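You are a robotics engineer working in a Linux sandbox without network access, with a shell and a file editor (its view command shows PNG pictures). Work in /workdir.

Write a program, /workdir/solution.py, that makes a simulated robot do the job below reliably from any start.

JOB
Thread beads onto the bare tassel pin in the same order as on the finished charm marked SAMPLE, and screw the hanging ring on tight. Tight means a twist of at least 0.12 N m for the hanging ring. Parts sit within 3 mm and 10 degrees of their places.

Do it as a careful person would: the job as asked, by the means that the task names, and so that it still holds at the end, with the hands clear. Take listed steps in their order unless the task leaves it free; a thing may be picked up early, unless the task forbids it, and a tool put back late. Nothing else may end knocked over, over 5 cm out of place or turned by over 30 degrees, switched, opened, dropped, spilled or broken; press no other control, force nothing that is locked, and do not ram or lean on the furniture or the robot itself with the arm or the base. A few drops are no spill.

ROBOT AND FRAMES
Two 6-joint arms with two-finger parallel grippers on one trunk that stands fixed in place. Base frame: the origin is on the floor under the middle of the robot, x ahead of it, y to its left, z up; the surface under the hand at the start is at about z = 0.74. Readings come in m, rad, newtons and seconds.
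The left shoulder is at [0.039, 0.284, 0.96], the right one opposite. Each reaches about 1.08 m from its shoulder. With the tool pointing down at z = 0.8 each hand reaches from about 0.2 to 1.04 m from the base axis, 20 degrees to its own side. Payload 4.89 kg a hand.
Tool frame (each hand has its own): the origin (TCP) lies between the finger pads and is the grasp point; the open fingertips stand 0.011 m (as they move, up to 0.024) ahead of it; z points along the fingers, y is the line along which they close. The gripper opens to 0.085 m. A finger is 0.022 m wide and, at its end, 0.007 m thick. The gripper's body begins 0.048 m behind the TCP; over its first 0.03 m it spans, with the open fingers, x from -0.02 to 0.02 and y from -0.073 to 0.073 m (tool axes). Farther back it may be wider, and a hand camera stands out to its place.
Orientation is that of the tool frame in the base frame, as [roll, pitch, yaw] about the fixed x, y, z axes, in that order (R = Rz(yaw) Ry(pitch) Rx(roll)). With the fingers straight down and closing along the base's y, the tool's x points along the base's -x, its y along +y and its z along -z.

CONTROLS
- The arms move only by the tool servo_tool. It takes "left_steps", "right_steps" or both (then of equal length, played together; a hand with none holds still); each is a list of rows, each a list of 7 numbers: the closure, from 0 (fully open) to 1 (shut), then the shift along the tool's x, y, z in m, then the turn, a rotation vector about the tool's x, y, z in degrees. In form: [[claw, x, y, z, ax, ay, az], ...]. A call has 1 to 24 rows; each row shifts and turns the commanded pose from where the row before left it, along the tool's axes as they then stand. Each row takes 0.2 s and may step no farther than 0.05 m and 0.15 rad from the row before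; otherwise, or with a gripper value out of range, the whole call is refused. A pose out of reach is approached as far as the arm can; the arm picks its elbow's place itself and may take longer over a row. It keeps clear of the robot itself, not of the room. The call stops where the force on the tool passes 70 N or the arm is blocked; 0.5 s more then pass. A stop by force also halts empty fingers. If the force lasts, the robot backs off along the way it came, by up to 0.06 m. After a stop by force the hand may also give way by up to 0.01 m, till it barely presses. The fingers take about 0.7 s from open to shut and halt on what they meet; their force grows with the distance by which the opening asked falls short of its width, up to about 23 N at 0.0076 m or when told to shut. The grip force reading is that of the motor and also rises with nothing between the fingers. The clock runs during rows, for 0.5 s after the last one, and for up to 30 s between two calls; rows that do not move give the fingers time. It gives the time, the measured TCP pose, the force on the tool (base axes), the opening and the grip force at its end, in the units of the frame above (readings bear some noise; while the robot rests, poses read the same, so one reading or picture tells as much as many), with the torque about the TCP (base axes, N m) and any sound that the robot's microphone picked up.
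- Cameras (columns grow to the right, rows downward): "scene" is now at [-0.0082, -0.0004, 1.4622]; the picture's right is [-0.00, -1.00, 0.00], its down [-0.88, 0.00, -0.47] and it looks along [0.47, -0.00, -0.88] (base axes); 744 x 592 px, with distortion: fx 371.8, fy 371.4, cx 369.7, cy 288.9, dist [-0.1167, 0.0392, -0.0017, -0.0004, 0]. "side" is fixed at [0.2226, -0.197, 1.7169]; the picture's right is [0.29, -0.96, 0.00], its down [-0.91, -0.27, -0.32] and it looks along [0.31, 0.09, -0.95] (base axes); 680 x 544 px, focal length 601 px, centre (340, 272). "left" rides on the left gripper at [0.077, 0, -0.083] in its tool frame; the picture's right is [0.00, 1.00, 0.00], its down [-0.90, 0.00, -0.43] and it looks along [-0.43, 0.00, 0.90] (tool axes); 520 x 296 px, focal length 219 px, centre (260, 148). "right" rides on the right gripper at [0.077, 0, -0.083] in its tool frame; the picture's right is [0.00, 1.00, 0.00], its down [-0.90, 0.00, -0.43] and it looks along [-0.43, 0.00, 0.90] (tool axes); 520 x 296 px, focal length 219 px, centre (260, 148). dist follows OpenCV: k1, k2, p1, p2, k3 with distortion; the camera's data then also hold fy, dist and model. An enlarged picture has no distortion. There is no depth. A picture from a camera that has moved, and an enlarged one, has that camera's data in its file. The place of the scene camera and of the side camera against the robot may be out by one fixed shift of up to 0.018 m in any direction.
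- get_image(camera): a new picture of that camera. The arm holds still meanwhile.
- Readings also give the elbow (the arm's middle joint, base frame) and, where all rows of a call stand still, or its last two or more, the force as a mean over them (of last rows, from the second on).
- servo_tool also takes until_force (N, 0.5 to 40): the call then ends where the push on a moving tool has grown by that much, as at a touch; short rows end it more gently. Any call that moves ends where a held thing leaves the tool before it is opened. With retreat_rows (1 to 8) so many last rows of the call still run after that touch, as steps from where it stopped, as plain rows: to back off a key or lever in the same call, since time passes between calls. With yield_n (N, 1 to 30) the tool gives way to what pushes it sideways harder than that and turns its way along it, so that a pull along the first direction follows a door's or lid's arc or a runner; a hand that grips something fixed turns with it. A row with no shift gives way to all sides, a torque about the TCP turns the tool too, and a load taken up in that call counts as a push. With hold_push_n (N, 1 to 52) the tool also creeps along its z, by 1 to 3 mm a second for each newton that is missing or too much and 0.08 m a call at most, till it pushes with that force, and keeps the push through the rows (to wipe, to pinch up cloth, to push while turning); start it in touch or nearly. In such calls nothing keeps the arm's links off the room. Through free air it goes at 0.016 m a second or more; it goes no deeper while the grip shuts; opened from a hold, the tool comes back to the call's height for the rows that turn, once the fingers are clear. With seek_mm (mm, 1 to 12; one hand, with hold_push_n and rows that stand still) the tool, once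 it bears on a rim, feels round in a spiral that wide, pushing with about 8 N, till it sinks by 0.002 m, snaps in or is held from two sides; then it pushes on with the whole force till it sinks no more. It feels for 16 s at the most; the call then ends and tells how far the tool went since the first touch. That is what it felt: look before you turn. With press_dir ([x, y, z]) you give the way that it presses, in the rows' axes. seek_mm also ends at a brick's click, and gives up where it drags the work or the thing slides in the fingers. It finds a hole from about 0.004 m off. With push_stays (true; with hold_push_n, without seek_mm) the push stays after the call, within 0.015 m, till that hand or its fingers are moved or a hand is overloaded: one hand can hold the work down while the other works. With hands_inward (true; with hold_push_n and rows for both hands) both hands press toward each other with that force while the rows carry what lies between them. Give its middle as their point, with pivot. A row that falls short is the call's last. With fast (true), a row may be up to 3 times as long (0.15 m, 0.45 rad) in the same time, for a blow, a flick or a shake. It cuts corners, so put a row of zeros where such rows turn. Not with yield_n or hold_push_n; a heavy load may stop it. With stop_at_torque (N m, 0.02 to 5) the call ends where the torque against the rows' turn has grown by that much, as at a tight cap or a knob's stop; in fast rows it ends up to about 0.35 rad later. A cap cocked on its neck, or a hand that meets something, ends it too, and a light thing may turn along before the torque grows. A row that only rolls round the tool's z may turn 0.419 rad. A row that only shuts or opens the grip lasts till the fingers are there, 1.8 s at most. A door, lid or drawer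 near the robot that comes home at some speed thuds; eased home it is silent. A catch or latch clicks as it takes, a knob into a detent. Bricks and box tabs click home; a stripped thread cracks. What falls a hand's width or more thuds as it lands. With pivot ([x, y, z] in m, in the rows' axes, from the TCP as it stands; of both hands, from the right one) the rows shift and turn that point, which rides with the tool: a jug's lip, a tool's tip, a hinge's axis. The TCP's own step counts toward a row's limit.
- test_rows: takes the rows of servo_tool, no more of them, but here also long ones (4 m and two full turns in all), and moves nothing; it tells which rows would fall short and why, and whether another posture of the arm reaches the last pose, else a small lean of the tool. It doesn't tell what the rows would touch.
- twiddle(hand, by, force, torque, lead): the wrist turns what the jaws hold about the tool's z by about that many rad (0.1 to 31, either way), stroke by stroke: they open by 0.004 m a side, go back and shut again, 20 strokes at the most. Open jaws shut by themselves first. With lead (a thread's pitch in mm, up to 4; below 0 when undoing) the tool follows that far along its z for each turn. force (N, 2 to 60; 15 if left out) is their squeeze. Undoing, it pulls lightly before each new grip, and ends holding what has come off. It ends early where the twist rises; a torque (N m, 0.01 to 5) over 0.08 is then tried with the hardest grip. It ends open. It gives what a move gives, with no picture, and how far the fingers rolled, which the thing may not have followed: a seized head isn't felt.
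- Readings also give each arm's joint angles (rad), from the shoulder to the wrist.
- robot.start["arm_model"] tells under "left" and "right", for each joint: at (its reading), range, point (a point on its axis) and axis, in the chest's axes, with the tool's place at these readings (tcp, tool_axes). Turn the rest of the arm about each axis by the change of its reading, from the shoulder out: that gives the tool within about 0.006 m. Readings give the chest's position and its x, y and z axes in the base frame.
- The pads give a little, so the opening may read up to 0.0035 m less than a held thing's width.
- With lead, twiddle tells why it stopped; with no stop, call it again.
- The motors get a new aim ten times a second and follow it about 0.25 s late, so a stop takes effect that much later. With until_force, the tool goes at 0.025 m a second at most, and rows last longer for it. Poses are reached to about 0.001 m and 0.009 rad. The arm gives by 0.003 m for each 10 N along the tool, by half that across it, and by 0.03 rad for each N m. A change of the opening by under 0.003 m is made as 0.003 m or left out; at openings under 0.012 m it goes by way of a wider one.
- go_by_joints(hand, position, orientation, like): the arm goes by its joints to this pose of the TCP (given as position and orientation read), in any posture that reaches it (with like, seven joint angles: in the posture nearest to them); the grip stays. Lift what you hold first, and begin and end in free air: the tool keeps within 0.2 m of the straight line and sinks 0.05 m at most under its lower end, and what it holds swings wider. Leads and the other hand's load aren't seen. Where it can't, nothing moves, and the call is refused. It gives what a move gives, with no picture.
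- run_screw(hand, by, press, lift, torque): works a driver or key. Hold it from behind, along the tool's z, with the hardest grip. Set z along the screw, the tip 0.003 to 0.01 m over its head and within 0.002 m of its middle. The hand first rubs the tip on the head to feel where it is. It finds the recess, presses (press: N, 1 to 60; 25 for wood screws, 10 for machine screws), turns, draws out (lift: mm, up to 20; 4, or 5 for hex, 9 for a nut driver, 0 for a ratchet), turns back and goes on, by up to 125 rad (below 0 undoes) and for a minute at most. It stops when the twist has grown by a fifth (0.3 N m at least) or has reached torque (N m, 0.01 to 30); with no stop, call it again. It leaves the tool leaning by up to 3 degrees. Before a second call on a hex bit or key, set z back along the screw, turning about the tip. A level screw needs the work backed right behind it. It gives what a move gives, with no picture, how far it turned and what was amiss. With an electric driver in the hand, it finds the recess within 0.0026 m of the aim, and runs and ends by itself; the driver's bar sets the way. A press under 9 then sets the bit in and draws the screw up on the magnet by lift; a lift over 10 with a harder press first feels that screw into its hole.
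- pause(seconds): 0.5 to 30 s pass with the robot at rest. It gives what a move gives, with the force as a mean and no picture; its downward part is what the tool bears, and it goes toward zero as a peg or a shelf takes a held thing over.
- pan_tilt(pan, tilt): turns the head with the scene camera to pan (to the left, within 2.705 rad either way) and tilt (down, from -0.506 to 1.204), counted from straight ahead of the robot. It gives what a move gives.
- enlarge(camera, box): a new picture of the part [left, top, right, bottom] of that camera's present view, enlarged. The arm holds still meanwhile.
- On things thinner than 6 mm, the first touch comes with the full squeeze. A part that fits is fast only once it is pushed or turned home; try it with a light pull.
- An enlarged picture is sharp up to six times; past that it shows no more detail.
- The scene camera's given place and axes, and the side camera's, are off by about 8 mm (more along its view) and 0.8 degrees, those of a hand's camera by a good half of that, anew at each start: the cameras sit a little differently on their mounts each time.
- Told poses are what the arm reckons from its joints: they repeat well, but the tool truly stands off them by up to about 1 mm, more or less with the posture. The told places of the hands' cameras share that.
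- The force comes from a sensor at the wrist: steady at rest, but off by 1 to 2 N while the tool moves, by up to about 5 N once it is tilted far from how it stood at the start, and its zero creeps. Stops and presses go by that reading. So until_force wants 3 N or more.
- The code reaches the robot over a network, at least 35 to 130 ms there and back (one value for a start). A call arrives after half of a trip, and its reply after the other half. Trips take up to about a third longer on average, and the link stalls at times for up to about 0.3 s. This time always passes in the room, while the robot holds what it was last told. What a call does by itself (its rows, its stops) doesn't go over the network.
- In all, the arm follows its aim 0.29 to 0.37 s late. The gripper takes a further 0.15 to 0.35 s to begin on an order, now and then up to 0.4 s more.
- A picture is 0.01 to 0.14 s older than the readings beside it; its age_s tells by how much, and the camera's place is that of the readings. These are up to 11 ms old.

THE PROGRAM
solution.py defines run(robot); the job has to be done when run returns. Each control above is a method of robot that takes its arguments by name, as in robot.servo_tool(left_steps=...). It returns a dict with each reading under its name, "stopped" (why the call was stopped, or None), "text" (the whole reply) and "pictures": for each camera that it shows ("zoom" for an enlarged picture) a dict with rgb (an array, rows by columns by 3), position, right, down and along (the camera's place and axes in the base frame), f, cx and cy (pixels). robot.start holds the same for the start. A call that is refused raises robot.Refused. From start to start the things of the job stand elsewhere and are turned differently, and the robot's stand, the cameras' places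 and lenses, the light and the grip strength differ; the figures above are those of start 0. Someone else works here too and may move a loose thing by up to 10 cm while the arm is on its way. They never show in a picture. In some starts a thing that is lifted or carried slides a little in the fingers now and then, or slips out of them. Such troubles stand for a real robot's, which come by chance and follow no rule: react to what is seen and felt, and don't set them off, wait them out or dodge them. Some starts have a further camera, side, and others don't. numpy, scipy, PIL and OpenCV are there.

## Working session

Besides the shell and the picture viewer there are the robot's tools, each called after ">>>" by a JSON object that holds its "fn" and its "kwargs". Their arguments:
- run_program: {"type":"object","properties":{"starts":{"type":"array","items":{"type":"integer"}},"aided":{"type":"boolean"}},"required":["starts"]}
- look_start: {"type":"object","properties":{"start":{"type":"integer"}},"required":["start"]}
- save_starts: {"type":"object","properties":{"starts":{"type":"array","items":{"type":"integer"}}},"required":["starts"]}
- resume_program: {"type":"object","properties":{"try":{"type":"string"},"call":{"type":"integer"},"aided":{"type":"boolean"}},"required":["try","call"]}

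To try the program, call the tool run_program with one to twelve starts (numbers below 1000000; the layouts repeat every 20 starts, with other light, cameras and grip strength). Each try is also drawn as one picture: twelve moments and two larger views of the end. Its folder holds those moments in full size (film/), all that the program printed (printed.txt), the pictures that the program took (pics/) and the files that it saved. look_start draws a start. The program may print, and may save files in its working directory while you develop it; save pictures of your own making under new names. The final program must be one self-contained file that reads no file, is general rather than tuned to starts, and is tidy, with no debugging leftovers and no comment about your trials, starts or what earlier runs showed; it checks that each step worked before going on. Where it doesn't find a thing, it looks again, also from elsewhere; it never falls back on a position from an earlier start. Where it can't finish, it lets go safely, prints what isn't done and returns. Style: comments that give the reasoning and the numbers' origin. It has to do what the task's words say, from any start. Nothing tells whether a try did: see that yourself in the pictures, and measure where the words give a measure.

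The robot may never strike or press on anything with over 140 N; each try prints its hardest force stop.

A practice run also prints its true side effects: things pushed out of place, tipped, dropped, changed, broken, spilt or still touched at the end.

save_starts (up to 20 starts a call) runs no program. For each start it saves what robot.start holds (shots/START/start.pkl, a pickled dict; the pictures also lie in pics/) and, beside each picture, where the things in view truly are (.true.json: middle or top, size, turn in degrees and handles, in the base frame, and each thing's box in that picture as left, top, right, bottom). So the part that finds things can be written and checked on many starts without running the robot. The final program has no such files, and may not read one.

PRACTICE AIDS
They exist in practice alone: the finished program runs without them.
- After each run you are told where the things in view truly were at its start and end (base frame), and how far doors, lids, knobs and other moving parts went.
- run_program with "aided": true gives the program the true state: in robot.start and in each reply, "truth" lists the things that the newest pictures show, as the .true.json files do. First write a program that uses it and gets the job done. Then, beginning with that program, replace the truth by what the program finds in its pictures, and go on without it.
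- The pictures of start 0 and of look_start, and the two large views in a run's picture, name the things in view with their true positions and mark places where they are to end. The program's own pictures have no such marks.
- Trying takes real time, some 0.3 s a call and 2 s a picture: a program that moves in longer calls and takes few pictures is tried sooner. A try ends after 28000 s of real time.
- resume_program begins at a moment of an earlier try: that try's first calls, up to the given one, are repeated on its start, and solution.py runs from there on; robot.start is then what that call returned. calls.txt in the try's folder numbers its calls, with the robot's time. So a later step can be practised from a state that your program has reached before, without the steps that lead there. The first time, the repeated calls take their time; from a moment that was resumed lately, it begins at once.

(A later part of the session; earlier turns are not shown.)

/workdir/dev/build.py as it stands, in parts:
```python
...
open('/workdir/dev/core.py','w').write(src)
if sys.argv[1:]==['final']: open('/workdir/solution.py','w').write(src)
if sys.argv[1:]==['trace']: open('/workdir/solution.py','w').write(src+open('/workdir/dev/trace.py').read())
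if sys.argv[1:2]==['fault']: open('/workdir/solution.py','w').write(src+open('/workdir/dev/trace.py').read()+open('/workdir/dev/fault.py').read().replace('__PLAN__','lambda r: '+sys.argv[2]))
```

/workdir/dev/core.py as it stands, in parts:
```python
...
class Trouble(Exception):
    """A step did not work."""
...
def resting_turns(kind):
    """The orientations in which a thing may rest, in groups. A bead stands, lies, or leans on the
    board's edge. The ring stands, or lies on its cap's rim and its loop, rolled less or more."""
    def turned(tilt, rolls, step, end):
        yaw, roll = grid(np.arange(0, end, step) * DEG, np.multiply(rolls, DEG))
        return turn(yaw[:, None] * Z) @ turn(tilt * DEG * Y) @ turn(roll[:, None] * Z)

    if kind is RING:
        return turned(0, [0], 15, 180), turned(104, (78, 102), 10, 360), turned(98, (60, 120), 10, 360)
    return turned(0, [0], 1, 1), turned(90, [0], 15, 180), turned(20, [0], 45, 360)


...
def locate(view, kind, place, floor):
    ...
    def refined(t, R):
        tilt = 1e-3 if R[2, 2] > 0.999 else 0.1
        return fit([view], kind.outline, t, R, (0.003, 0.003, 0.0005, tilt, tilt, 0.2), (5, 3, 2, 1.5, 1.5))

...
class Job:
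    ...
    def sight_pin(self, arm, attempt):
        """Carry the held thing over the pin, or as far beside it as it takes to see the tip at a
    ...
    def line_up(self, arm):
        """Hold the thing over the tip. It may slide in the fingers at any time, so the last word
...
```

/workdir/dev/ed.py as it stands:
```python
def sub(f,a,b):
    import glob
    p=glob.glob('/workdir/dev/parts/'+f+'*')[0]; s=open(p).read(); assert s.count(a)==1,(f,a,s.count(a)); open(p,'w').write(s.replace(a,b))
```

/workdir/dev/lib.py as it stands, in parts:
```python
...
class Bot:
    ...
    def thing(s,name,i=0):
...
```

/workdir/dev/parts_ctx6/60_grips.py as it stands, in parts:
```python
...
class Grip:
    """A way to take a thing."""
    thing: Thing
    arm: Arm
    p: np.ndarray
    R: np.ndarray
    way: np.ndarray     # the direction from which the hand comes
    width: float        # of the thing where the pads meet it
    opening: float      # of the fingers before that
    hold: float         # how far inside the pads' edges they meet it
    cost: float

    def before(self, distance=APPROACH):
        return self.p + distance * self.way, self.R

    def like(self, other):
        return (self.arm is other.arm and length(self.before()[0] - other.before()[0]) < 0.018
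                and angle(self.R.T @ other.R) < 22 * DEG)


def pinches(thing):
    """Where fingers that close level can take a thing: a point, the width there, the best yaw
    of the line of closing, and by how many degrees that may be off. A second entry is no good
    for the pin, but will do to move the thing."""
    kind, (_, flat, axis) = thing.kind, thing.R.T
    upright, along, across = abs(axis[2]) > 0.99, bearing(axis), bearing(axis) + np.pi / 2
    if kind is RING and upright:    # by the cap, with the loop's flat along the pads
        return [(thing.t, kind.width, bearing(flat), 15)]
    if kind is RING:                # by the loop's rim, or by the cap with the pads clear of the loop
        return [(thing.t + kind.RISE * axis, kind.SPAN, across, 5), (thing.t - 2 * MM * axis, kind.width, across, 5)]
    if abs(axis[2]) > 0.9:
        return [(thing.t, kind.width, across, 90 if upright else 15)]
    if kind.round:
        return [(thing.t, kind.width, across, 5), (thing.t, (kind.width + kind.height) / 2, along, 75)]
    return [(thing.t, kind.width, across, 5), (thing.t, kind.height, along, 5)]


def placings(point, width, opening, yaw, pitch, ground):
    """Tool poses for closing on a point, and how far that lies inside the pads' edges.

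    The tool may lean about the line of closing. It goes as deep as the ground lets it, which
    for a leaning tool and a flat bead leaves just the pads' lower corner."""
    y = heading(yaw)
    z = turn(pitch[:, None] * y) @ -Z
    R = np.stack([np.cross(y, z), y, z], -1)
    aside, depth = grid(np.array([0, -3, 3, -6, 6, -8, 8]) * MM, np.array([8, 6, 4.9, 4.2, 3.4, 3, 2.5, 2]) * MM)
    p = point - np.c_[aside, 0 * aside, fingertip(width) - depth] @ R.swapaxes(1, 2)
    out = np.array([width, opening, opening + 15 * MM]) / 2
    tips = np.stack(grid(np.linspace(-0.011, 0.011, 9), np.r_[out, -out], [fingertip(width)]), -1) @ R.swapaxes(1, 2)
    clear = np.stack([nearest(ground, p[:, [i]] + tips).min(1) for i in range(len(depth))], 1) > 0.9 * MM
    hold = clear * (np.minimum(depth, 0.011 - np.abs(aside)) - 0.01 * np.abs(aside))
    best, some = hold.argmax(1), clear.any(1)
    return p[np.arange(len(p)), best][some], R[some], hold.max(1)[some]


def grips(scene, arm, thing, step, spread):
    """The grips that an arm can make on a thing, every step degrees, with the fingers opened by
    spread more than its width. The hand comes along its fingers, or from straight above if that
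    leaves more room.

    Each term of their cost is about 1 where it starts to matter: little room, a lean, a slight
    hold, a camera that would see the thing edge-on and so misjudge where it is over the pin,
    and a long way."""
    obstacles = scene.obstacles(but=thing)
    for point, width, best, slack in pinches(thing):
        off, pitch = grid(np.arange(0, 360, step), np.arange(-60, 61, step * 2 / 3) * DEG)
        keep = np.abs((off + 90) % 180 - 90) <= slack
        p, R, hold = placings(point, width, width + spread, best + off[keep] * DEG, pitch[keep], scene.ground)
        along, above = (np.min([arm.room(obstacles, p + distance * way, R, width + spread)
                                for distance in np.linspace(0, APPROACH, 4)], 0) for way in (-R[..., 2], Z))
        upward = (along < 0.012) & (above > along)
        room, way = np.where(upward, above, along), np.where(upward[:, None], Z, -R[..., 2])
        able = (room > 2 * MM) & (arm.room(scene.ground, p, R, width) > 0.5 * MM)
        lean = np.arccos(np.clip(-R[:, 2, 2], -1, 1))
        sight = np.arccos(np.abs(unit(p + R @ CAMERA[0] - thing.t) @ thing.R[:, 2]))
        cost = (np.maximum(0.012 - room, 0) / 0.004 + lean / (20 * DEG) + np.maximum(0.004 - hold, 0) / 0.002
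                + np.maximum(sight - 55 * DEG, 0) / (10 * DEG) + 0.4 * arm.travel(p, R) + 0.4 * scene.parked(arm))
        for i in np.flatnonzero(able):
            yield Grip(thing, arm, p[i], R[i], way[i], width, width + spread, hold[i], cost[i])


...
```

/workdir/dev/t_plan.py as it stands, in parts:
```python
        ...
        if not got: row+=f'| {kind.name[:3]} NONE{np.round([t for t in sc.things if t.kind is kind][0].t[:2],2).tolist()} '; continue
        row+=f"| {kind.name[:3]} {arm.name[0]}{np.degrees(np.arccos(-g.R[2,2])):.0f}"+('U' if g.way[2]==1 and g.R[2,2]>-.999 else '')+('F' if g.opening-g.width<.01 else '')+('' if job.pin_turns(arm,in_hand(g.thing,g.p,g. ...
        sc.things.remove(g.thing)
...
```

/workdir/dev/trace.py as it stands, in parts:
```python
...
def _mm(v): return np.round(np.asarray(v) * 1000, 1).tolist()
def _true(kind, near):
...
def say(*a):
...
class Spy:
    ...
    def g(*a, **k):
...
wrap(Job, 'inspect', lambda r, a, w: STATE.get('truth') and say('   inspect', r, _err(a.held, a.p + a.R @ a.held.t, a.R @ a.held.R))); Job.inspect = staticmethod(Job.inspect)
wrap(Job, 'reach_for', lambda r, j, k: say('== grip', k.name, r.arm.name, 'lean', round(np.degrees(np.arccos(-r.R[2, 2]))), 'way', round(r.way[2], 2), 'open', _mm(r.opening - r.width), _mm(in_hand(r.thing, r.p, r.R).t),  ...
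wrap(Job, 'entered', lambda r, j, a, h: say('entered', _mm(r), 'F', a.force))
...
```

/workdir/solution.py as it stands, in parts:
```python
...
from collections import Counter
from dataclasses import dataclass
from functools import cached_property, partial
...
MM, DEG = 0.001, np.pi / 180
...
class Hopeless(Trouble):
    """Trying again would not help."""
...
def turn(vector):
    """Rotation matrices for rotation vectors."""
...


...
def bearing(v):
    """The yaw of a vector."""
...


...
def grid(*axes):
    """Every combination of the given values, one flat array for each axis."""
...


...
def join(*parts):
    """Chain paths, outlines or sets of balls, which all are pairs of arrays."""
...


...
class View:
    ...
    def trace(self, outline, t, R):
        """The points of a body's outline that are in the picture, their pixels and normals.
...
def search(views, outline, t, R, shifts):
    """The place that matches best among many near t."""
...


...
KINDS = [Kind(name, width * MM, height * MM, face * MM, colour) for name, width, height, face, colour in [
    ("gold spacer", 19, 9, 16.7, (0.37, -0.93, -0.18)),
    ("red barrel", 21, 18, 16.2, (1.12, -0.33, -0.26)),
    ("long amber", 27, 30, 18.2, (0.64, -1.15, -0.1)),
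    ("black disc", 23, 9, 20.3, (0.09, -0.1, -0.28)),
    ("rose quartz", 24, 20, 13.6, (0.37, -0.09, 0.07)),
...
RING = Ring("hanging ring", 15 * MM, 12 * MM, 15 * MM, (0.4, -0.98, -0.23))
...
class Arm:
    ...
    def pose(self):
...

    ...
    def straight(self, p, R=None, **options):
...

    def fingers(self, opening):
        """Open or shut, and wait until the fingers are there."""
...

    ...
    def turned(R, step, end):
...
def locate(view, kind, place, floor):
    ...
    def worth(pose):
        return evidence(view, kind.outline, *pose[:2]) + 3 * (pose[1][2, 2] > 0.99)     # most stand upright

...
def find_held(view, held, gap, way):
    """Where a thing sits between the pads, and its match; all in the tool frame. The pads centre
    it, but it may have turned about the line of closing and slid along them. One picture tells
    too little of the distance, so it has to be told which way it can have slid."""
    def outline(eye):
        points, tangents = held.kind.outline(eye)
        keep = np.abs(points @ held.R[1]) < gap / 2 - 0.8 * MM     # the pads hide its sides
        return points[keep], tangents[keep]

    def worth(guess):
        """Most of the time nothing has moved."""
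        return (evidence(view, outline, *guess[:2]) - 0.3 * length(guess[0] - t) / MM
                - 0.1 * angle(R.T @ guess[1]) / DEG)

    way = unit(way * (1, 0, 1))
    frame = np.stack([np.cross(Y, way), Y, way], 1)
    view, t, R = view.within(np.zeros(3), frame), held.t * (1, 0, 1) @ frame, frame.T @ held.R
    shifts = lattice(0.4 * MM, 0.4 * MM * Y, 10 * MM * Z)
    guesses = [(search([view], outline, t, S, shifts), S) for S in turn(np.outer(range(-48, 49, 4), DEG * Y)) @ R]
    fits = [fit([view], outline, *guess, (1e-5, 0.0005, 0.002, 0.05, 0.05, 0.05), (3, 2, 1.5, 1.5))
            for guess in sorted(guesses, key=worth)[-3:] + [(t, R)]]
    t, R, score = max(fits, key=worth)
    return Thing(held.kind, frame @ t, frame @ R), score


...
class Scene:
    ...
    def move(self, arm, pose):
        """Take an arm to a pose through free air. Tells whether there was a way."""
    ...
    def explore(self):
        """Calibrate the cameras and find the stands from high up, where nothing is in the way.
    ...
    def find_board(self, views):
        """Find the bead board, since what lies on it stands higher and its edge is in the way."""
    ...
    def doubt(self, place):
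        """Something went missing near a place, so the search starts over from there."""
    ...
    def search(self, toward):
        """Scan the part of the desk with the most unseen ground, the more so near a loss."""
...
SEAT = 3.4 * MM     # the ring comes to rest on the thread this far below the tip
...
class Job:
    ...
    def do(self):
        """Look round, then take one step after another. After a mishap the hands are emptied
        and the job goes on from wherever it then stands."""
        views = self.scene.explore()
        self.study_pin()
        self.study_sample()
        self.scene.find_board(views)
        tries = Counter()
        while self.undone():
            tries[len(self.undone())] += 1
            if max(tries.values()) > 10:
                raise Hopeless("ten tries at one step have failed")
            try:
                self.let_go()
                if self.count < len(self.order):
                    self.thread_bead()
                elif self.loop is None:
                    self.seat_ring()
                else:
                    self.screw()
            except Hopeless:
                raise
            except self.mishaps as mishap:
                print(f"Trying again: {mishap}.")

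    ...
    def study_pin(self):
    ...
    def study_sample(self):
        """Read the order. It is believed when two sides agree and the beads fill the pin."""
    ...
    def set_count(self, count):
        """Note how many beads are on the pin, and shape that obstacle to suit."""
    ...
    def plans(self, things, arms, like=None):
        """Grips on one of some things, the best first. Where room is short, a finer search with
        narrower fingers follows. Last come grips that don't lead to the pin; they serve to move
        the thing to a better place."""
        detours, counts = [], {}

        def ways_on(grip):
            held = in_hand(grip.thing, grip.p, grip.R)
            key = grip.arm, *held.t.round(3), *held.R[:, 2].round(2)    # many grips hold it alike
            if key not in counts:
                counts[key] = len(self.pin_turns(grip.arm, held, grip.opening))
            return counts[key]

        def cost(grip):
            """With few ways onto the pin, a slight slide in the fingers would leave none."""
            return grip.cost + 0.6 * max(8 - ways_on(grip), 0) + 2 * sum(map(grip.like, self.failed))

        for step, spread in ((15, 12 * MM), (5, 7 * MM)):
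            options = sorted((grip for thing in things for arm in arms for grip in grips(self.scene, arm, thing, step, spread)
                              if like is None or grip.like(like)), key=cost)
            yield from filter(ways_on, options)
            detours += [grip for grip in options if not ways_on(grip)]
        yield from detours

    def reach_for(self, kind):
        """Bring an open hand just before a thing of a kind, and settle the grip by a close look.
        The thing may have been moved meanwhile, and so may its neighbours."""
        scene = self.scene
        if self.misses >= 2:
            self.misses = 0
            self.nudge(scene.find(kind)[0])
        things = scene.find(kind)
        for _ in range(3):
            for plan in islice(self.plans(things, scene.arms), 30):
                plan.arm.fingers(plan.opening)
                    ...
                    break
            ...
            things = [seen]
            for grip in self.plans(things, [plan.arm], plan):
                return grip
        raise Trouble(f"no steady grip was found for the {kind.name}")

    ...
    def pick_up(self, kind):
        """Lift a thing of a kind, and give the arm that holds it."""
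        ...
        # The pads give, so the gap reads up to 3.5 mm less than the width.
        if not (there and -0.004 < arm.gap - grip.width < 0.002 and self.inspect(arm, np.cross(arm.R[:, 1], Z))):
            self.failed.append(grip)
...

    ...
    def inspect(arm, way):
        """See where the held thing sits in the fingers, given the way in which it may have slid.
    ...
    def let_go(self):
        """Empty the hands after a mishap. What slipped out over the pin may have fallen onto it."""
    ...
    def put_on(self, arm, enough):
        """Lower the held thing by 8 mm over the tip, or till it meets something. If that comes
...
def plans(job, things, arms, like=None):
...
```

View /workdir/dev/v.png

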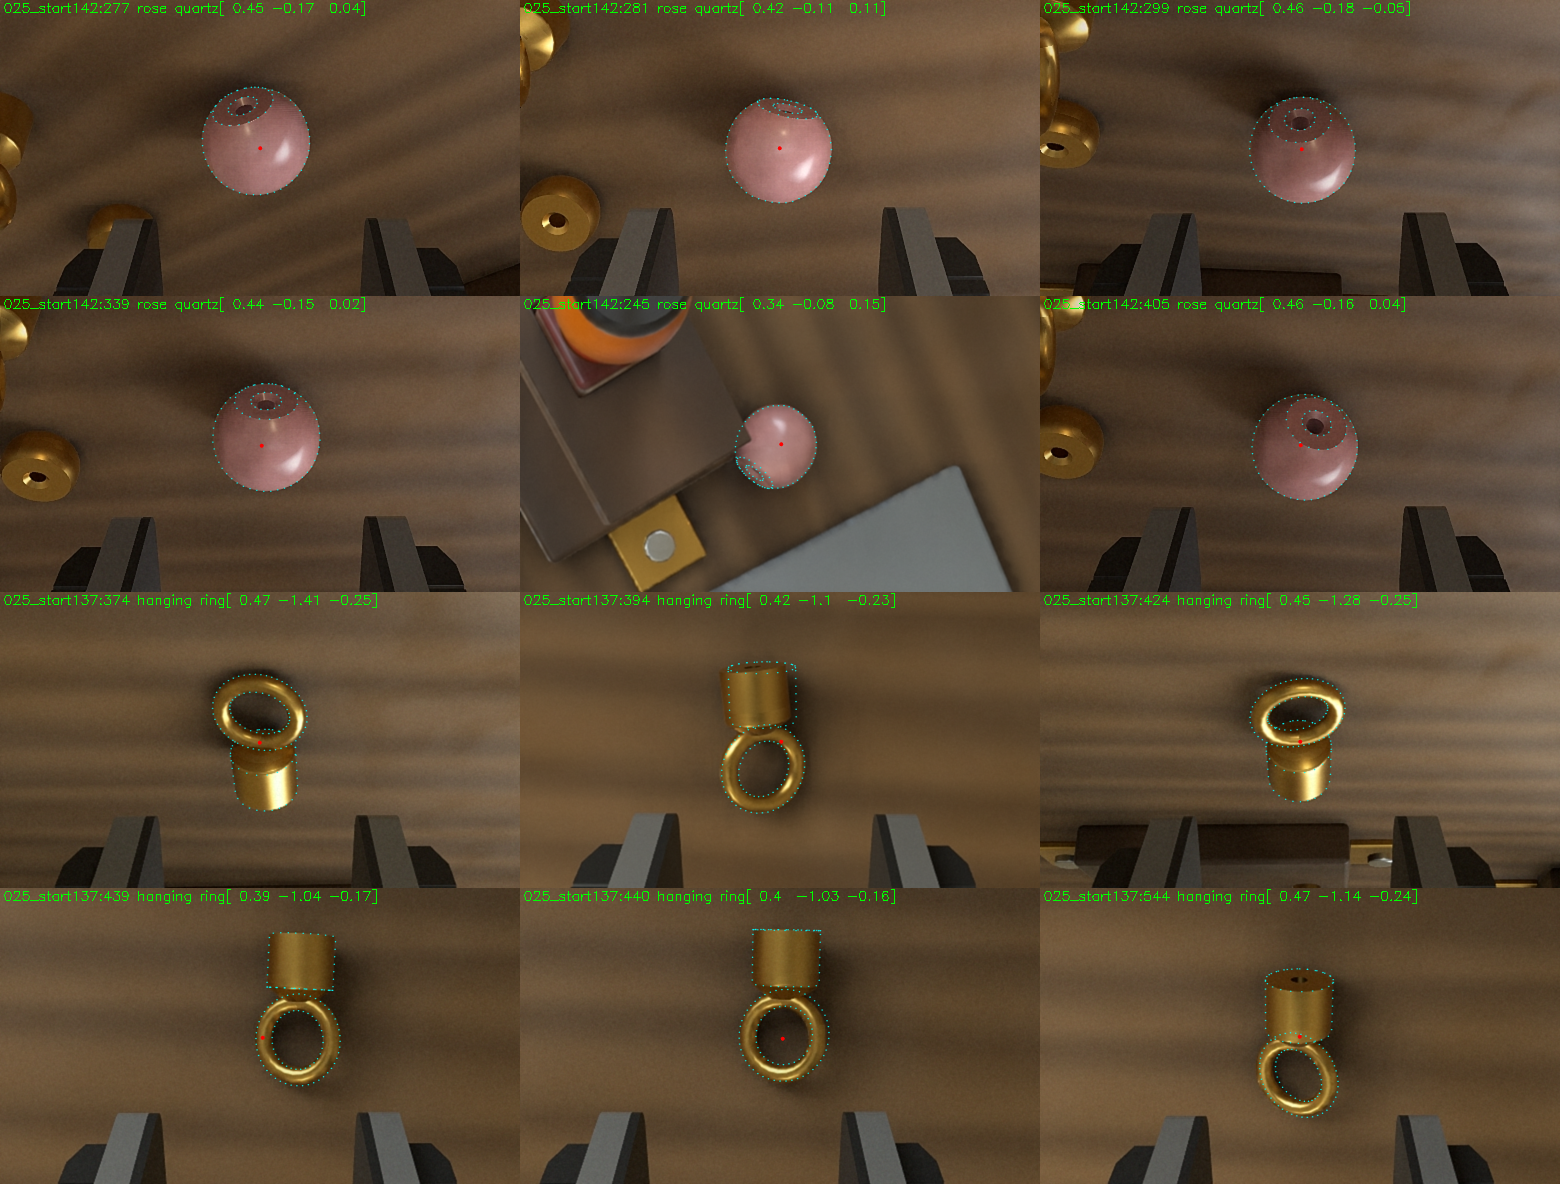

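```bash
cd /workdir/dev && python - <<'E'
from ed import sub
sub('45','turned(104, (78, 102), 10, 360), turned(98, (60, 120), 10, 360)','turned(104, (78, 102), 6, 360), turned(98, (60, 120), 6, 360)')
sub('45','+ 3 * (pose[1][2, 2] > 0.99)     # most','+ 3 * (pose[1][2, 2] > 0.9999)   # most')
sub('45','tilt = 1e-3 if R[2, 2] > 0.999 else 0.1','tilt = 1e-3 if R[2, 2] > 0.9999 else 0.1')
sub('45','''    guesses = [(search([view], outline, t, S, shifts), S) for S in turn(np.outer(range(-48, 49, 4), DEG * Y)) @ R]
''','''    pitch, roll = grid(range(-48, 49, 4), range(-90, 90, 15) if held.kind is RING else [0])
    guesses = [(search([view], outline, t, S, shifts), S)
               for S in turn(np.outer(pitch, DEG * Y)) @ R @ turn(np.outer(roll, DEG * Z))]
''')
sub('45','''it, but it may have turned about the line of closing and slid along them. One picture tells
    too little of the distance, so it has to be told which way it can have slid."""''','''it, but it may have turned about the line of closing or its own axis, and slid along them. One
    picture tells too little of the distance, so it has to be told which way it can have slid."""''')
sub('60','''    width: float        # of the thing where the pads meet it
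    opening: float      # of the fingers before that
    hold: float         # how far inside the pads' edges they meet it
    cost: float
''','''    widths: tuple       # the least and the most that the thing may measure between the pads
    opening: float      # of the fingers before that
    hold: float         # how far inside the pads' edges they meet it
    cost: float
    detour: bool = False    # it is no good for the pin, but will do to move the thing
''')
s=open('parts/60_grips.py').read()
a=s.index('def pinches(thing):'); b=s.index('def placings(')
s=s[:a]+'''def pinches(thing):
    """Where fingers that close level can take a thing: a point, the least and the most width there,
    the best yaw of the line of closing, and by how many degrees that may be off."""
    kind, (_, flat, axis) = thing.kind, thing.R.T
    upright, along, across = abs(axis[2]) > 0.99, bearing(axis), bearing(axis) + np.pi / 2
    width, height = kind.width, kind.height
    if kind is RING and upright:    # by the cap, with the loop's flat along the pads
        return [(thing.t, (width, width), bearing(flat), 15)]
    if kind is RING:                # by the cap's top; pads that meet the loop first mostly roll it aside
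        return [(thing.t + 3 * MM * axis, (width, kind.SPAN), across, 5)]
    if abs(axis[2]) > 0.9:
        return [(thing.t, (width, width), across, 90 if upright else 15)]
    return [(thing.t, (width, width), across, 5),
            (thing.t, (height, width), along, 75) if kind.round else (thing.t, (height, height), along, 5)]


'''+s[b:]
open('parts/60_grips.py','w').write(s)
sub('60','''    for point, width, best, slack in pinches(thing):
''','''    for point, (least, width), best, slack in pinches(thing):
''')
sub('60','yield Grip(thing, arm, p[i], R[i], way[i], width, width + spread','yield Grip(thing, arm, p[i], R[i], way[i], (least, width), width + spread')
sub('70','''        if not (there and -0.004 < arm.gap - grip.width < 0.002 and self.inspect(arm, np.cross(arm.R[:, 1], Z))):''','''        held = there and grip.widths[0] - 4 * MM < arm.gap < grip.widths[1] + 2 * MM
        if not (held and self.inspect(arm, np.cross(arm.R[:, 1], Z))):''')
sub('70','detours += [grip for grip in options if not ways_on(grip)]','detours += [replace(grip, detour=True) for grip in options if not ways_on(grip)]')
sub('00','import dataclass','import dataclass, replace')
sub('70','''            for grip in self.plans(things, [plan.arm], plan):
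                return grip
''','''            grip = next(self.plans(things, [plan.arm], plan), None)
            if grip and (plan.detour or not grip.detour):
                return grip
''')
sub('70','if max(tries.values()) > 10:\n                raise Hopeless("ten tries at one step have failed")','if max(tries.values()) > 15:\n                raise Hopeless("fifteen tries at one step have failed")')
E
cat > drill.py <<'E'

# ================================================================ DEV DRILL (drop and recover, over and over)
KINDS_TO_DRILL = __PLAN__
def _do(job):
    scene = job.scene; rng = np.random.default_rng(int(scene.arms[0].robot.start['pictures']['scene']['rgb'].sum()))
    views = scene.explore(); job.study_pin(); job.study_sample(); scene.find_board(views)
    BY = {k.name[:3]: k for k in KINDS + [RING]}
    job.recount = lambda: None
    for name in KINDS_TO_DRILL:
        kind = BY[name]; notes = []
        job.set_count(8 if kind is RING else job.order.index(kind))
        for tries in range(8):
            try:
                job.let_go(); job.loop = None
                arm = job.pick_up(kind); g = arm.grip
                notes.append(f"[tilt {np.degrees(np.arccos(abs(g.thing.R[2, 2]))):.0f} lean {np.degrees(np.arccos(-g.R[2, 2])):.0f} gap {arm.gap * 1e3:.0f}{' D' * g.detour}]")
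                job.put_on(arm, SEAT / 2 if kind is RING else 0.005)
                notes.append('OK')
                arm.straight(arm.p + 0.04 * Z, step=0.01)
                for _ in range(20):
                    where = scene.pin[0] + scene.pin[1] @ (rng.uniform(-.13, .1), rng.uniform(-.3, -.09), rng.uniform(.1, .2))
                    R = turn(rng.normal(0, .25, 3)) @ arm.R
                    if scene.move(arm, (where, R)): break
                say('DRILL drop', _mm(arm.p)); o = arm.grip.opening; arm.held = None; arm.fingers(o); scene.doubt(arm.p)
                break
            except Hopeless as e: notes.append('HOPELESS ' + str(e)); print(name, *notes); return
            except job.mishaps as e: notes.append('<' + ' '.join(str(e).split()[:6]) + '>')
        print(name, *notes); say('DRILL', name, *notes)
Job.do = _do
E
cat >> build.py <<'E'
if sys.argv[1:2]==['drill']: open('/workdir/solution.py','w').write(src+open('/workdir/dev/trace.py').read()+open('/workdir/dev/drill.py').read().replace('__PLAN__',sys.argv[2]))
E
sed -i "s/_mm(r.opening - r.width)/_mm(r.opening - r.widths[1])/" trace.py; sed -i 's/g.opening-g.width</g.opening-g.widths[1]</' t_plan.py; python build.py drill "['han']*7"
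```

```text
(no output)
```

>>> {"fn": "run_program", "kwargs": {"starts": [137,125,129,136], "aided": true}}

```text
start 137: the program ran to its end; ended at 554 s after 465 calls; force stops 0; side effects: none; picture: runs/026_start137/film.png
truly, at the start (base frame, m): gold spacer bead middle [0.545, 0.002, 0.744], turned 8.0 degrees; red barrel bead middle [0.462, -0.435, 0.749], turned -115.0 degrees; long amber bead middle [0.563, -0.468, 0.755], turned 71.0 degrees; black disc bead middle [0.588, -0.007, 0.744], turned -154.0 degrees; rose quartz bead middle [0.795, -0.216, 0.75], turned -41.0 degrees; white disc bead middle [0.528, -0.152, 0.744], turned 35.0 degrees; green jade bead middle [0.5, 0.026, 0.747], turned -87.0 degrees; gold spacer bead middle [0.497, -0.102, 0.744], turned -59.0 degrees; hanging ring middle [0.714, -0.079, 0.757], turned 155.0 degrees; finished charm middle [0.698, 0.06, 0.885], turned -90.0 degrees; blue barrel bead middle [0.534, -0.302, 0.755], turned 90.0 degrees; tassel pin middle [0.638, -0.11, 0.871], turned -90.0 degrees; paper clip box middle [0.578, 0.29, 0.76], turned -86.0 degrees; staple box middle [0.483, 0.29, 0.759], turned -95.0 degrees; purple amethyst bead middle [0.596, -0.366, 0.756], turned 90.0 degrees; rubber band tin middle [0.673, 0.29, 0.761], turned -93.0 degrees
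truly, at the end (base frame, m): gold spacer bead middle [0.545, 0.002, 0.744], turned 8.0 degrees; red barrel bead middle [0.462, -0.435, 0.749], turned -115.0 degrees; long amber bead middle [0.563, -0.468, 0.755], turned 71.0 degrees; black disc bead middle [0.588, -0.007, 0.744], turned -154.0 degrees; rose quartz bead middle [0.795, -0.216, 0.75], turned -41.0 degrees; white disc bead middle [0.528, -0.152, 0.744], turned 35.0 degrees; green jade bead middle [0.5, 0.026, 0.747], turned -87.0 degrees; gold spacer bead middle [0.497, -0.102, 0.744], turned -59.0 degrees; hanging ring middle [0.574, -0.045, 0.985], turned 171.0 degrees
The sample, from the bottom: gold spacer, red barrel, long amber, black disc, rose quartz, white disc, green jade, gold spacer
han [tilt 0 lean 20 gap 15] OK <the right arm was stopped: stopped> HOPELESS no hanging ring was found on the desk
Not done: putting the ring on; screwing the ring tight.
calls 465 pics 254 real 724 sim 554

start 125: the program ran to its end; ended at 500 s after 463 calls; force stops 0; side effects: none; picture: runs/026_start125/film.png
truly, at the start (base frame, m): gold spacer bead middle [0.515, -0.056, 0.744], turned -137.0 degrees; red barrel bead middle [0.699, -0.245, 0.749], turned -111.0 degrees; long amber bead middle [0.661, -0.02, 0.755], turned -19.0 degrees; black disc bead middle [0.503, -0.252, 0.75], turned -115.0 degrees; rose quartz bead middle [0.598, -0.248, 0.756], turned 35.0 degrees; white disc bead middle [0.416, -0.072, 0.744], turned -111.0 degrees; green jade bead middle [0.558, 0.155, 0.747], turned -130.0 degrees; gold spacer bead middle [0.521, 0.053, 0.744], turned -41.0 degrees; hanging ring middle [0.552, -0.228, 0.763], turned -51.0 degrees; finished charm middle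 [0.648, 0.11, 0.885], turned -90.0 degrees; purple amethyst bead middle [0.53, -0.329, 0.756], turned 94.0 degrees; rubber band tin middle [0.623, 0.34, 0.761], turned -93.0 degrees; blue barrel bead middle [0.464, -0.27, 0.755], turned 94.0 degrees; bead board middle [0.528, -0.268, 0.743], turned -86.0 degrees; paper clip box middle [0.528, 0.34, 0.76], turned -86.0 degrees; tassel pin middle [0.588, -0.06, 0.871], turned -90.0 degrees
truly, at the end (base frame, m): gold spacer bead middle [0.515, -0.056, 0.744], turned -137.0 degrees; red barrel bead middle [0.699, -0.245, 0.749], turned -111.0 degrees; long amber bead middle [0.661, -0.02, 0.755], turned -19.0 degrees; black disc bead middle [0.503, -0.252, 0.75], turned -115.0 degrees; rose quartz bead middle [0.598, -0.248, 0.756], turned 35.0 degrees; white disc bead middle [0.416, -0.072, 0.744], turned -111.0 degrees; green jade bead middle [0.558, 0.155, 0.747], turned -130.0 degrees; gold spacer bead middle [0.521, 0.053, 0.744], turned -41.0 degrees; hanging ring middle [0.527, 0.006, 0.985], turned -101.0 degrees
The sample, from the bottom: gold spacer, red barrel, long amber, black disc, rose quartz, white disc, green jade, gold spacer
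han [tilt 0 lean 0 gap 15] OK <the right arm was stopped: stopped> HOPELESS no hanging ring was found on the desk
Not done: putting the ring on; screwing the ring tight.
calls 463 pics 261 real 659 sim 500

start 129: the program ran to its end; ended at 413 s after 428 calls; force stops 0; side effects: none; picture: runs/026_start129/film.png
truly, at the start (base frame, m): gold spacer bead middle [0.45, 0.014, 0.744], turned -100.0 degrees; red barrel bead middle [0.703, -0.145, 0.749], turned 101.0 degrees; long amber bead middle [0.518, -0.4, 0.755], turned -173.0 degrees; black disc bead middle [0.688, 0.002, 0.744], turned -2.0 degrees; rose quartz bead middle [0.675, -0.088, 0.75], turned 36.0 degrees; white disc bead middle [0.551, 0.056, 0.744], turned -87.0 degrees; green jade bead middle [0.393, -0.211, 0.747], turned 121.0 degrees; gold spacer bead middle [0.521, -0.019, 0.744], turned 17.0 degrees; hanging ring middle [0.725, -0.322, 0.757], turned 100.0 degrees; finished charm middle [0.648, 0.11, 0.885], turned -90.0 degrees; tassel pin middle [0.588, -0.06, 0.871], turned -90.0 degrees; purple amethyst bead middle [0.546, -0.316, 0.756], turned 90.0 degrees; blue barrel bead middle [0.484, -0.252, 0.755], turned 90.0 degrees; bead board middle [0.548, -0.255, 0.743], turned -90.0 degrees
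truly, at the end (base frame, m): gold spacer bead middle [0.45, 0.014, 0.744], turned -100.0 degrees; red barrel bead middle [0.703, -0.145, 0.749], turned 101.0 degrees; long amber bead middle [0.518, -0.4, 0.755], turned -173.0 degrees; black disc bead middle [0.688, 0.002, 0.744], turned -2.0 degrees; rose quartz bead middle [0.675, -0.088, 0.75], turned 36.0 degrees; white disc bead middle [0.551, 0.056, 0.744], turned -87.0 degrees; green jade bead middle [0.393, -0.211, 0.747], turned 121.0 degrees; gold spacer bead middle [0.521, -0.019, 0.744], turned 17.0 degrees; hanging ring middle [0.525, 0.006, 0.985], turned 160.0 degrees
The sample, from the bottom: gold spacer, red barrel, long amber, black disc, rose quartz, white disc, green jade, gold spacer
han [tilt 0 lean 0 gap 15] OK <the right arm was stopped: stopped> HOPELESS no hanging ring was found on the desk
Not done: putting the ring on; screwing the ring tight.
calls 428 pics 232 real 549 sim 413

start 136: the program ran to its end; ended at 945 s after 800 calls; force stops 1, the hardest at 80 N; side effects: none; picture: runs/026_start136/film.png
truly, at the start (base frame, m): gold spacer bead middle [0.466, -0.104, 0.744], turned -93.0 degrees; red barrel bead middle [0.624, -0.136, 0.749], turned -52.0 degrees; long amber bead middle [0.658, -0.058, 0.755], turned -76.0 degrees; black disc bead middle [0.354, -0.175, 0.744], turned -69.0 degrees; rose quartz bead middle [0.384, -0.112, 0.75], turned -149.0 degrees; white disc bead middle [0.629, -0.005, 0.744], turned -116.0 degrees; green jade bead middle [0.466, 0.103, 0.747], turned 91.0 degrees; gold spacer bead middle [0.429, -0.056, 0.744], turned 55.0 degrees; hanging ring middle [0.429, 0.211, 0.757], turned -149.0 degrees; finished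 charm middle [0.598, 0.11, 0.885], turned -90.0 degrees; rubber band tin middle [0.573, 0.34, 0.761], turned -93.0 degrees; tassel pin middle [0.538, -0.06, 0.871], turned -90.0 degrees; purple amethyst bead middle [0.496, -0.316, 0.756], turned 90.0 degrees; paper clip box middle [0.478, 0.34, 0.76], turned -86.0 degrees; bead board middle [0.498, -0.255, 0.743], turned -90.0 degrees; blue barrel bead middle [0.434, -0.252, 0.755], turned 90.0 degrees
truly, at the end (base frame, m): gold spacer bead middle [0.466, -0.104, 0.744], turned -93.0 degrees; red barrel bead middle [0.624, -0.136, 0.749], turned -52.0 degrees; long amber bead middle [0.658, -0.058, 0.755], turned -76.0 degrees; black disc bead middle [0.354, -0.175, 0.744], turned -69.0 degrees; rose quartz bead middle [0.384, -0.112, 0.75], turned -149.0 degrees; white disc bead middle [0.629, -0.005, 0.744], turned -116.0 degrees; green jade bead middle [0.466, 0.103, 0.747], turned 91.0 degrees; gold spacer bead middle [0.429, -0.056, 0.744], turned 55.0 degrees; hanging ring middle [0.604, -0.122, 0.985], turned -150.0 degrees
The sample, from the bottom: gold spacer, red barrel, long amber, black disc, rose quartz, white disc, green jade, gold spacer
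han [tilt 0 lean 0 gap 15] OK <the right arm was stopped: stopped> <the right arm was stopped: stopped> <the left arm fell short> HOPELESS no hanging ring was found on the desk
Not done: putting the ring on; screwing the ring tight.
calls 800 pics 447 real 1172 sim 945
```

```bash
cd /workdir/runs && for s in 137 136; do grep -v "identify None" 026_start$s/trace.txt | awk '/== grip/{f=1} f' | head -32 | cut -c1-200; echo; done; grep -n -A8 "STOP" 026_start136/trace.txt | cut -c1-220 | tail -40
```

```text
[45 t=36] == grip hanging ring right lean 20 way 0.94 open 12.0 [6.0, 0.0, 21.1] [0.2, 0.9, 1.2, -0.2, 0.3, -2.3]
[45 t=36] fingers 27.0 27.4 z 809.6 F [-0.3  0.   1.1] Tz -0.02
[50 t=48] fingers 0 14.8 z 766.4 F [-0.6 -2.   2.2] Tz -0.05
[51 t=48] held hanging ring [5.7, -0.0, 19.8] moved [0.3, 0.5, -0.1] turned [0.6 3.4 0.6] 0.77
[51 t=48]    inspect True tilt 3/0 err [-0.1, 0.2, 0.0]
[55 t=54] tip [639.6, -110.1, 977.0] moved [1.7, -0.0] 0.72 0
[58 t=55] held hanging ring [5.6, -0.0, 19.6] moved [-0.1, -0.0, -0.2] turned [-0.1 -4.2 -0.2] 0.59
[58 t=55]    inspect True tilt 4/3 err [1.4, -0.6, -0.0]
[61 t=57] held hanging ring [5.8, -0.1, 20.1] moved [0.2, -0.1, 0.5] turned [ 0.1  3.  -0.2] 0.64
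[61 t=57]    inspect True tilt 3/1 err [-0.1, 0.0, -0.7]
[62 t=61] STOP stopped in row 15 (right hand): the force on the tool changed by as much as was asked; the commanded pose now 
[62 t=61] entered 3.6 F [-0.1 -0.1  1.2]
[63 t=63] NO ROUTE right [642.4, -110.5, 1039.6] [512.2, -367.4, 851.0]
[63 t=63] NO ROUTE right [642.4, -110.5, 1039.6] [726.6, -242.4, 892.6]
[65 t=65] STOP stopped in row 7 (right hand): the held thing left the tool; the commanded pose is now the measured one
[65 t=65] TROUBLE in follow Trouble('the right arm was stopped: stopped in row 7 (right hand): the held thing left the tool; the commanded pose is now the measured one')
[65 t=65] fingers 0 0.0 z 915.5 F [ 0.  -0.2  0.9] Tz -0.02
[66 t=67] fingers 27.0 26.6 z 915.2 F [0.3 0.2 0.6] Tz 0.01
[76 t=75] identify green jade [500.0, 24.0, 750.0] tilt 0/0 err [1.3, -0.9, 0.0]
[77 t=75] identify white disc [528.0, -152.0, 750.0] tilt 0/0 err [1.6, -0.7, 0.5]
[78 t=75] identify black disc [588.0, -8.0, 750.0] tilt 0/0 err [1.6, -0.8, 0.5]
[79 t=75] identify gold spacer [546.0, 0.0, 750.0] tilt 0/0 err [1.8, -0.3, 0.5]
[80 t=75] identify gold spacer [498.0, -102.0, 750.0] tilt 0/0 err [1.3, -1.0, 0.5]
[155 t=189] identify rose quartz [798.0, -216.0, 750.0] tilt 0/0 err [0.6, -1.0, 0.0]
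[156 t=189] identify white disc [528.0, -152.0, 750.0] tilt 0/0 err [0.9, -0.4, 0.5]
[157 t=189] identify gold spacer [496.0, -106.0, 750.0] tilt 0/0 err [0.7, -1.0, 0.4]
[161 t=194] identify long amber [560.0, -468.0, 750.0] tilt 0/0 err [-0.5, -0.3, 0.1]
[162 t=194] identify purple amethyst [600.0, -368.0, 750.0] tilt 0/0 err [-0.4, -0.3, 0.0]
[163 t=194] identify blue barrel [536.0, -302.0, 750.0] tilt 0/0 err [0.0, -0.9, 0.0]
[173 t=206] identify green jade [498.0, 26.0, 750.0] tilt 0/0 err [0.5, 0.1, 0.0]
[174 t=206] identify gold spacer [542.0, 2.0, 750.0] tilt 0/0 err [1.1, 0.8, 0.5]
[175 t=206] identify black disc [586.0, -8.0, 750.0] tilt 0/0 err [1.1, 0.2, 0.5]

[52 t=46] == grip hanging ring right lean 0 way 1.0 open 12.0 [0.0, 0.0, 19.6] [0.9, 0.8, 1.4, 0.0, 0.0, -2.8]
[52 t=46] fingers 27.0 26.7 z 811.1 F [-0.6 -0.7  0.6] Tz 0.01
[56 t=56] fingers 0 14.8 z 765.7 F [ 0.4 -0.3  0.9] Tz 0.01
[57 t=56] held hanging ring [0.0, 0.1, 19.8] moved [-0.1, 0.2, 0.0] turned [-0.8  1.3 -0.5] 0.81
[57 t=56]    inspect True tilt 2/0 err [0.8, -0.1, 0.1]
[61 t=63] tip [538.1, -59.8, 977.0] moved [-0.3, 0.6] 0.79 0
[64 t=64] held hanging ring [0.0, 0.1, 19.6] moved [-0.0, -0.1, -0.2] turned [ 0.1 -1.2  1.1] 0.6
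[64 t=64]    inspect True tilt 1/1 err [0.7, -0.3, -0.0]
[65 t=68] STOP stopped in row 15 (right hand): the force on the tool changed by as much as was asked; the commanded pose now 
[65 t=68] entered 3.2 F [ 0.  -0.4  0.8]
[66 t=70] NO ROUTE right [538.5, -60.5, 1038.9] [450.1, -332.6, 916.9]
[68 t=72] STOP stopped in row 6 (right hand): the force on the tool passed its limit at 80 N (the readings are from after the
[68 t=72] TROUBLE in follow Trouble('the right arm was stopped: stopped in row 6 (right hand): the force on the tool passed its limit at 80 N (the readings are from after the stop); the commanded pose
[69 t=73] fingers 0 14.8 z 991.5 F [ 5.8 26.6 -7.6] Tz -0.2
[71 t=75] STOP stopped in row 5 (right hand): the held thing left the tool; the commanded pose is now the measured one
[71 t=75] TROUBLE in follow Trouble('the right arm was stopped: stopped in row 5 (right hand): the held thing left the tool; the commanded pose is now the measured one')
[71 t=75] fingers 0 0.0 z 946.3 F [-0.2  0.   0.4] Tz 0.0
[72 t=76] fingers 27.0 26.7 z 946.4 F [ 0.1 -0.1  0.6] Tz 0.0
[79 t=81] identify white disc [628.0, -6.0, 750.0] tilt 0/0 err [0.3, 0.0, 0.5]
[150 t=191] identify gold spacer [462.0, -104.0, 750.0] tilt 0/0 err [0.2, -0.3, 0.5]
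[151 t=191] identify rose quartz [384.0, -110.0, 750.0] tilt 0/0 err [-0.6, 0.1, 0.3]
[152 t=191] identify gold spacer [424.0, -56.0, 750.0] tilt 0/0 err [-0.6, -0.1, 0.5]
[153 t=191] identify black disc [352.0, -172.0, 750.0] tilt 0/0 err [-0.1, -0.5, 0.4]
[157 t=198] identify red barrel [620.0, -134.0, 750.0] tilt 0/0 err [0.4, 0.9, -0.0]
[158 t=198] identify purple amethyst [500.0, -318.0, 750.0] tilt 0/0 err [-0.4, 1.2, 0.0]
[159 t=198] identify blue barrel [436.0, -252.0, 750.0] tilt 0/0 err [-0.1, 0.5, 0.0]
[163 t=203] identify green jade [466.0, 102.0, 750.0] tilt 1/0 err [0.6, -0.9, 0.0]
[167 t=206] identify long amber [656.0, -58.0, 750.0] tilt 0/0 err [-0.2, -0.5, 0.0]
[168 t=206] identify white disc [628.0, -4.0, 750.0] tilt 0/0 err [1.0, -0.7, 0.5]
[209 t=254] NO ROUTE left [238.9, -320.7, 1046.2] [552.8, -398.0, 1003.9]
[241 t=292] identify green jade [466.0, 102.0, 750.0] tilt 1/0 err [-0.5, -0.3, 0.0]
[242 t=292] identify blue barrel [434.0, -252.0, 750.0] tilt 0/0 err [-0.6, -0.1, 0.0]

34:[65 t=68] STOP stopped in row 15 (right hand): the force on the tool changed by as much as was asked; the commanded pose now 
35-[65 t=68] entered 3.2 F [ 0.  -0.4  0.8]
36-[66 t=70] NO ROUTE right [538.5, -60.5, 1038.9] [450.1, -332.6, 916.9]
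37:[68 t=72] STOP stopped in row 6 (right hand): the force on the tool passed its limit at 80 N (the readings are from after the
38-[68 t=72] TROUBLE in follow Trouble('the right arm was stopped: stopped in row 6 (right hand): the force on the tool passed its limit at 80 N (the readings are from after the stop); the commanded pose is now the measu
39-[69 t=73] fingers 0 14.8 z 991.5 F [ 5.8 26.6 -7.6] Tz -0.2
40:[71 t=75] STOP stopped in row 5 (right hand): the held thing left the tool; the commanded pose is now the measured one
41-[71 t=75] TROUBLE in follow Trouble('the right arm was stopped: stopped in row 5 (right hand): the held thing left the tool; the commanded pose is now the measured one')
42-[71 t=75] fingers 0 0.0 z 946.3 F [-0.2  0.   0.4] Tz 0.0
43-[72 t=76] fingers 27.0 26.7 z 946.4 F [ 0.1 -0.1  0.6] Tz 0.0
44-[79 t=81] identify white disc [628.0, -6.0, 750.0] tilt 0/0 err [0.3, 0.0, 0.5]
45-[80 t=81] identify None [576.0, -62.0, 750.0] None
46-[81 t=81] identify None [614.0, -174.0, 750.0] None
47-[94 t=102] identify None [792.0, -472.0, 750.0] None
48-[101 t=112] identify None [620.0, -574.0, 750.0] None
```

View /workdir/runs/026_start136/film.png

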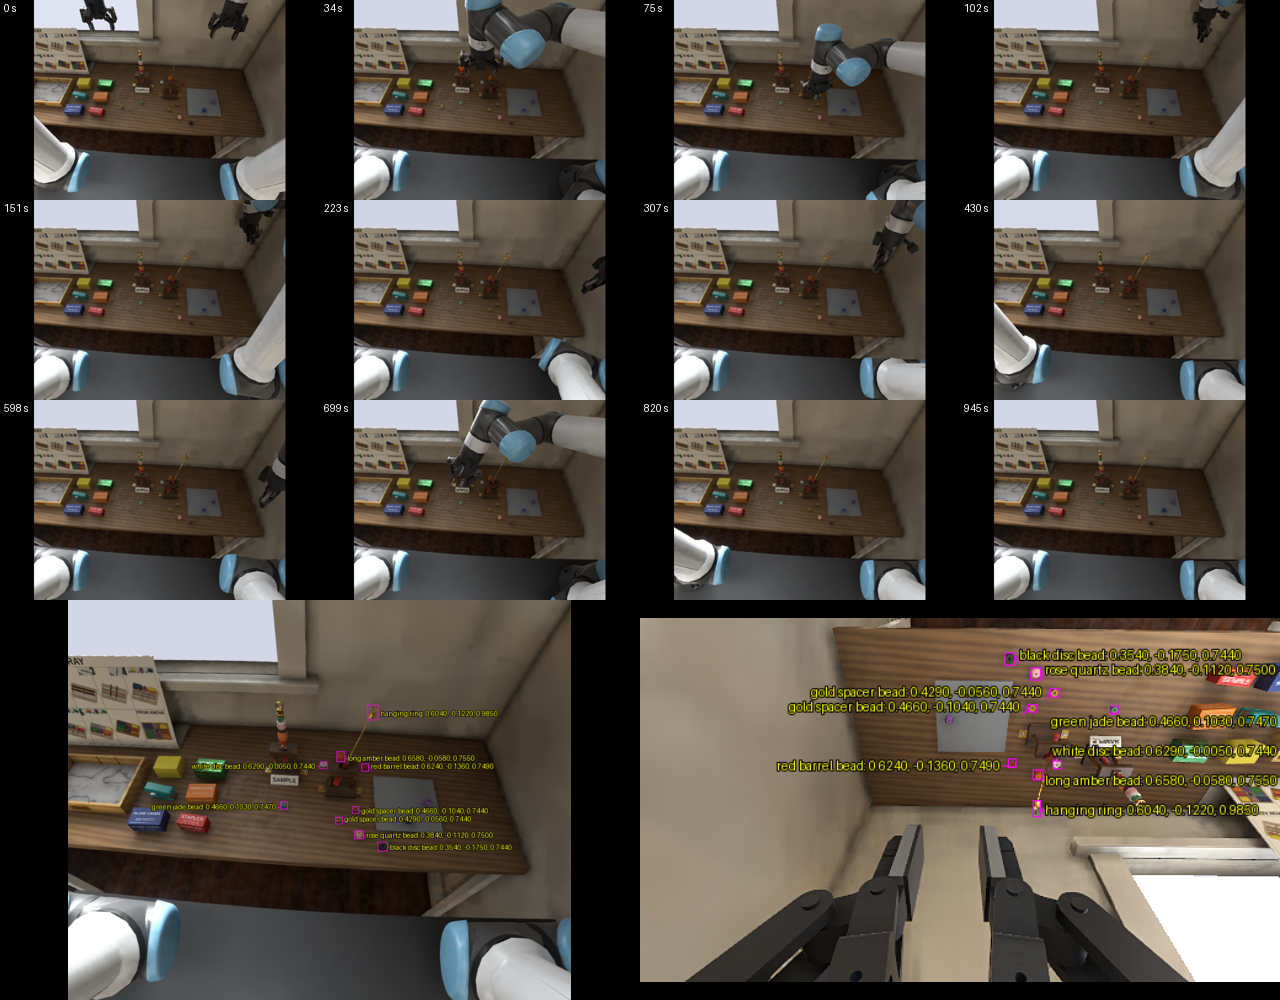

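```bash
cd /workdir/runs && for f in 019*/trace.txt 02[0-5]*/trace.txt; do awk '/== grip/{g=$5} g=="hanging" && /entered/{printf "%s ", $4}' $f; done; echo; grep -n -B6 -A3 "fell short" 026_start136/trace.txt | cut -c1-200; cd ../dev; python - <<'E'
s=open('drill.py').read()
s=s.replace("""                job.put_on(arm, SEAT / 2 if kind is RING else 0.005)
                notes.append('OK')
""","""                if kind is RING:
                    if not any(job.sight_pin(arm, k) and job.line_up(arm) for k in range(4)): raise Trouble('not lined up')
                    T = _true('hanging', arm.p); P = _true('tassel pin', arm.p)
                    notes.append(f"OK off {_mm(np.array(T['centre'])[:2] - (P['centre'][:2] if P else job.tip[:2]))} z {_mm(T['centre'][2] - 1.0085)} tilt {T['tilt']}")
                else:
                    job.put_on(arm, 0.005); notes.append('OK')
""")
s=s.replace("rng.uniform(.1, .2))","rng.uniform(.15, .28))")
open('drill.py','w').write(s)
E
python build.py drill "['han']*7"
```

```text
3.4 3.4 3.3 3.3 3.6 3.6 -0.4 3.8 3.8 4.0 4.0 3.5 3.5 3.5 3.5 3.2 3.2 3.5 3.5 3.7 3.7 3.5 3.5 3.5 3.5 3.1 3.1 2.7 2.7 4.4 4.4 3.0 3.0 3.5 3.5 3.6 3.6 3.3 3.3 3.7 3.7 3.6 3.6 -29.1 -14.5 -1.8 -14.2 -28.6 
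163-[371 t=440] identify None [538.0, -570.0, 750.0] None
164-[372 t=440] identify None [496.0, -570.0, 750.0] None
165-[373 t=440] identify None [384.0, -570.0, 750.0] None
166-[374 t=440] identify None [426.0, -570.0, 750.0] None
167-[375 t=440] identify None [330.0, -570.0, 750.0] None
168-[391 t=464] identify None [790.0, -462.0, 750.0] None
169:[393 t=472] TROUBLE in follow Trouble('the left arm fell short')
170-[421 t=496] identify None [660.0, -102.0, 750.0] None
171-[422 t=496] identify None [578.0, -62.0, 750.0] None
172-[423 t=496] identify None [578.0, -88.0, 750.0] None
```

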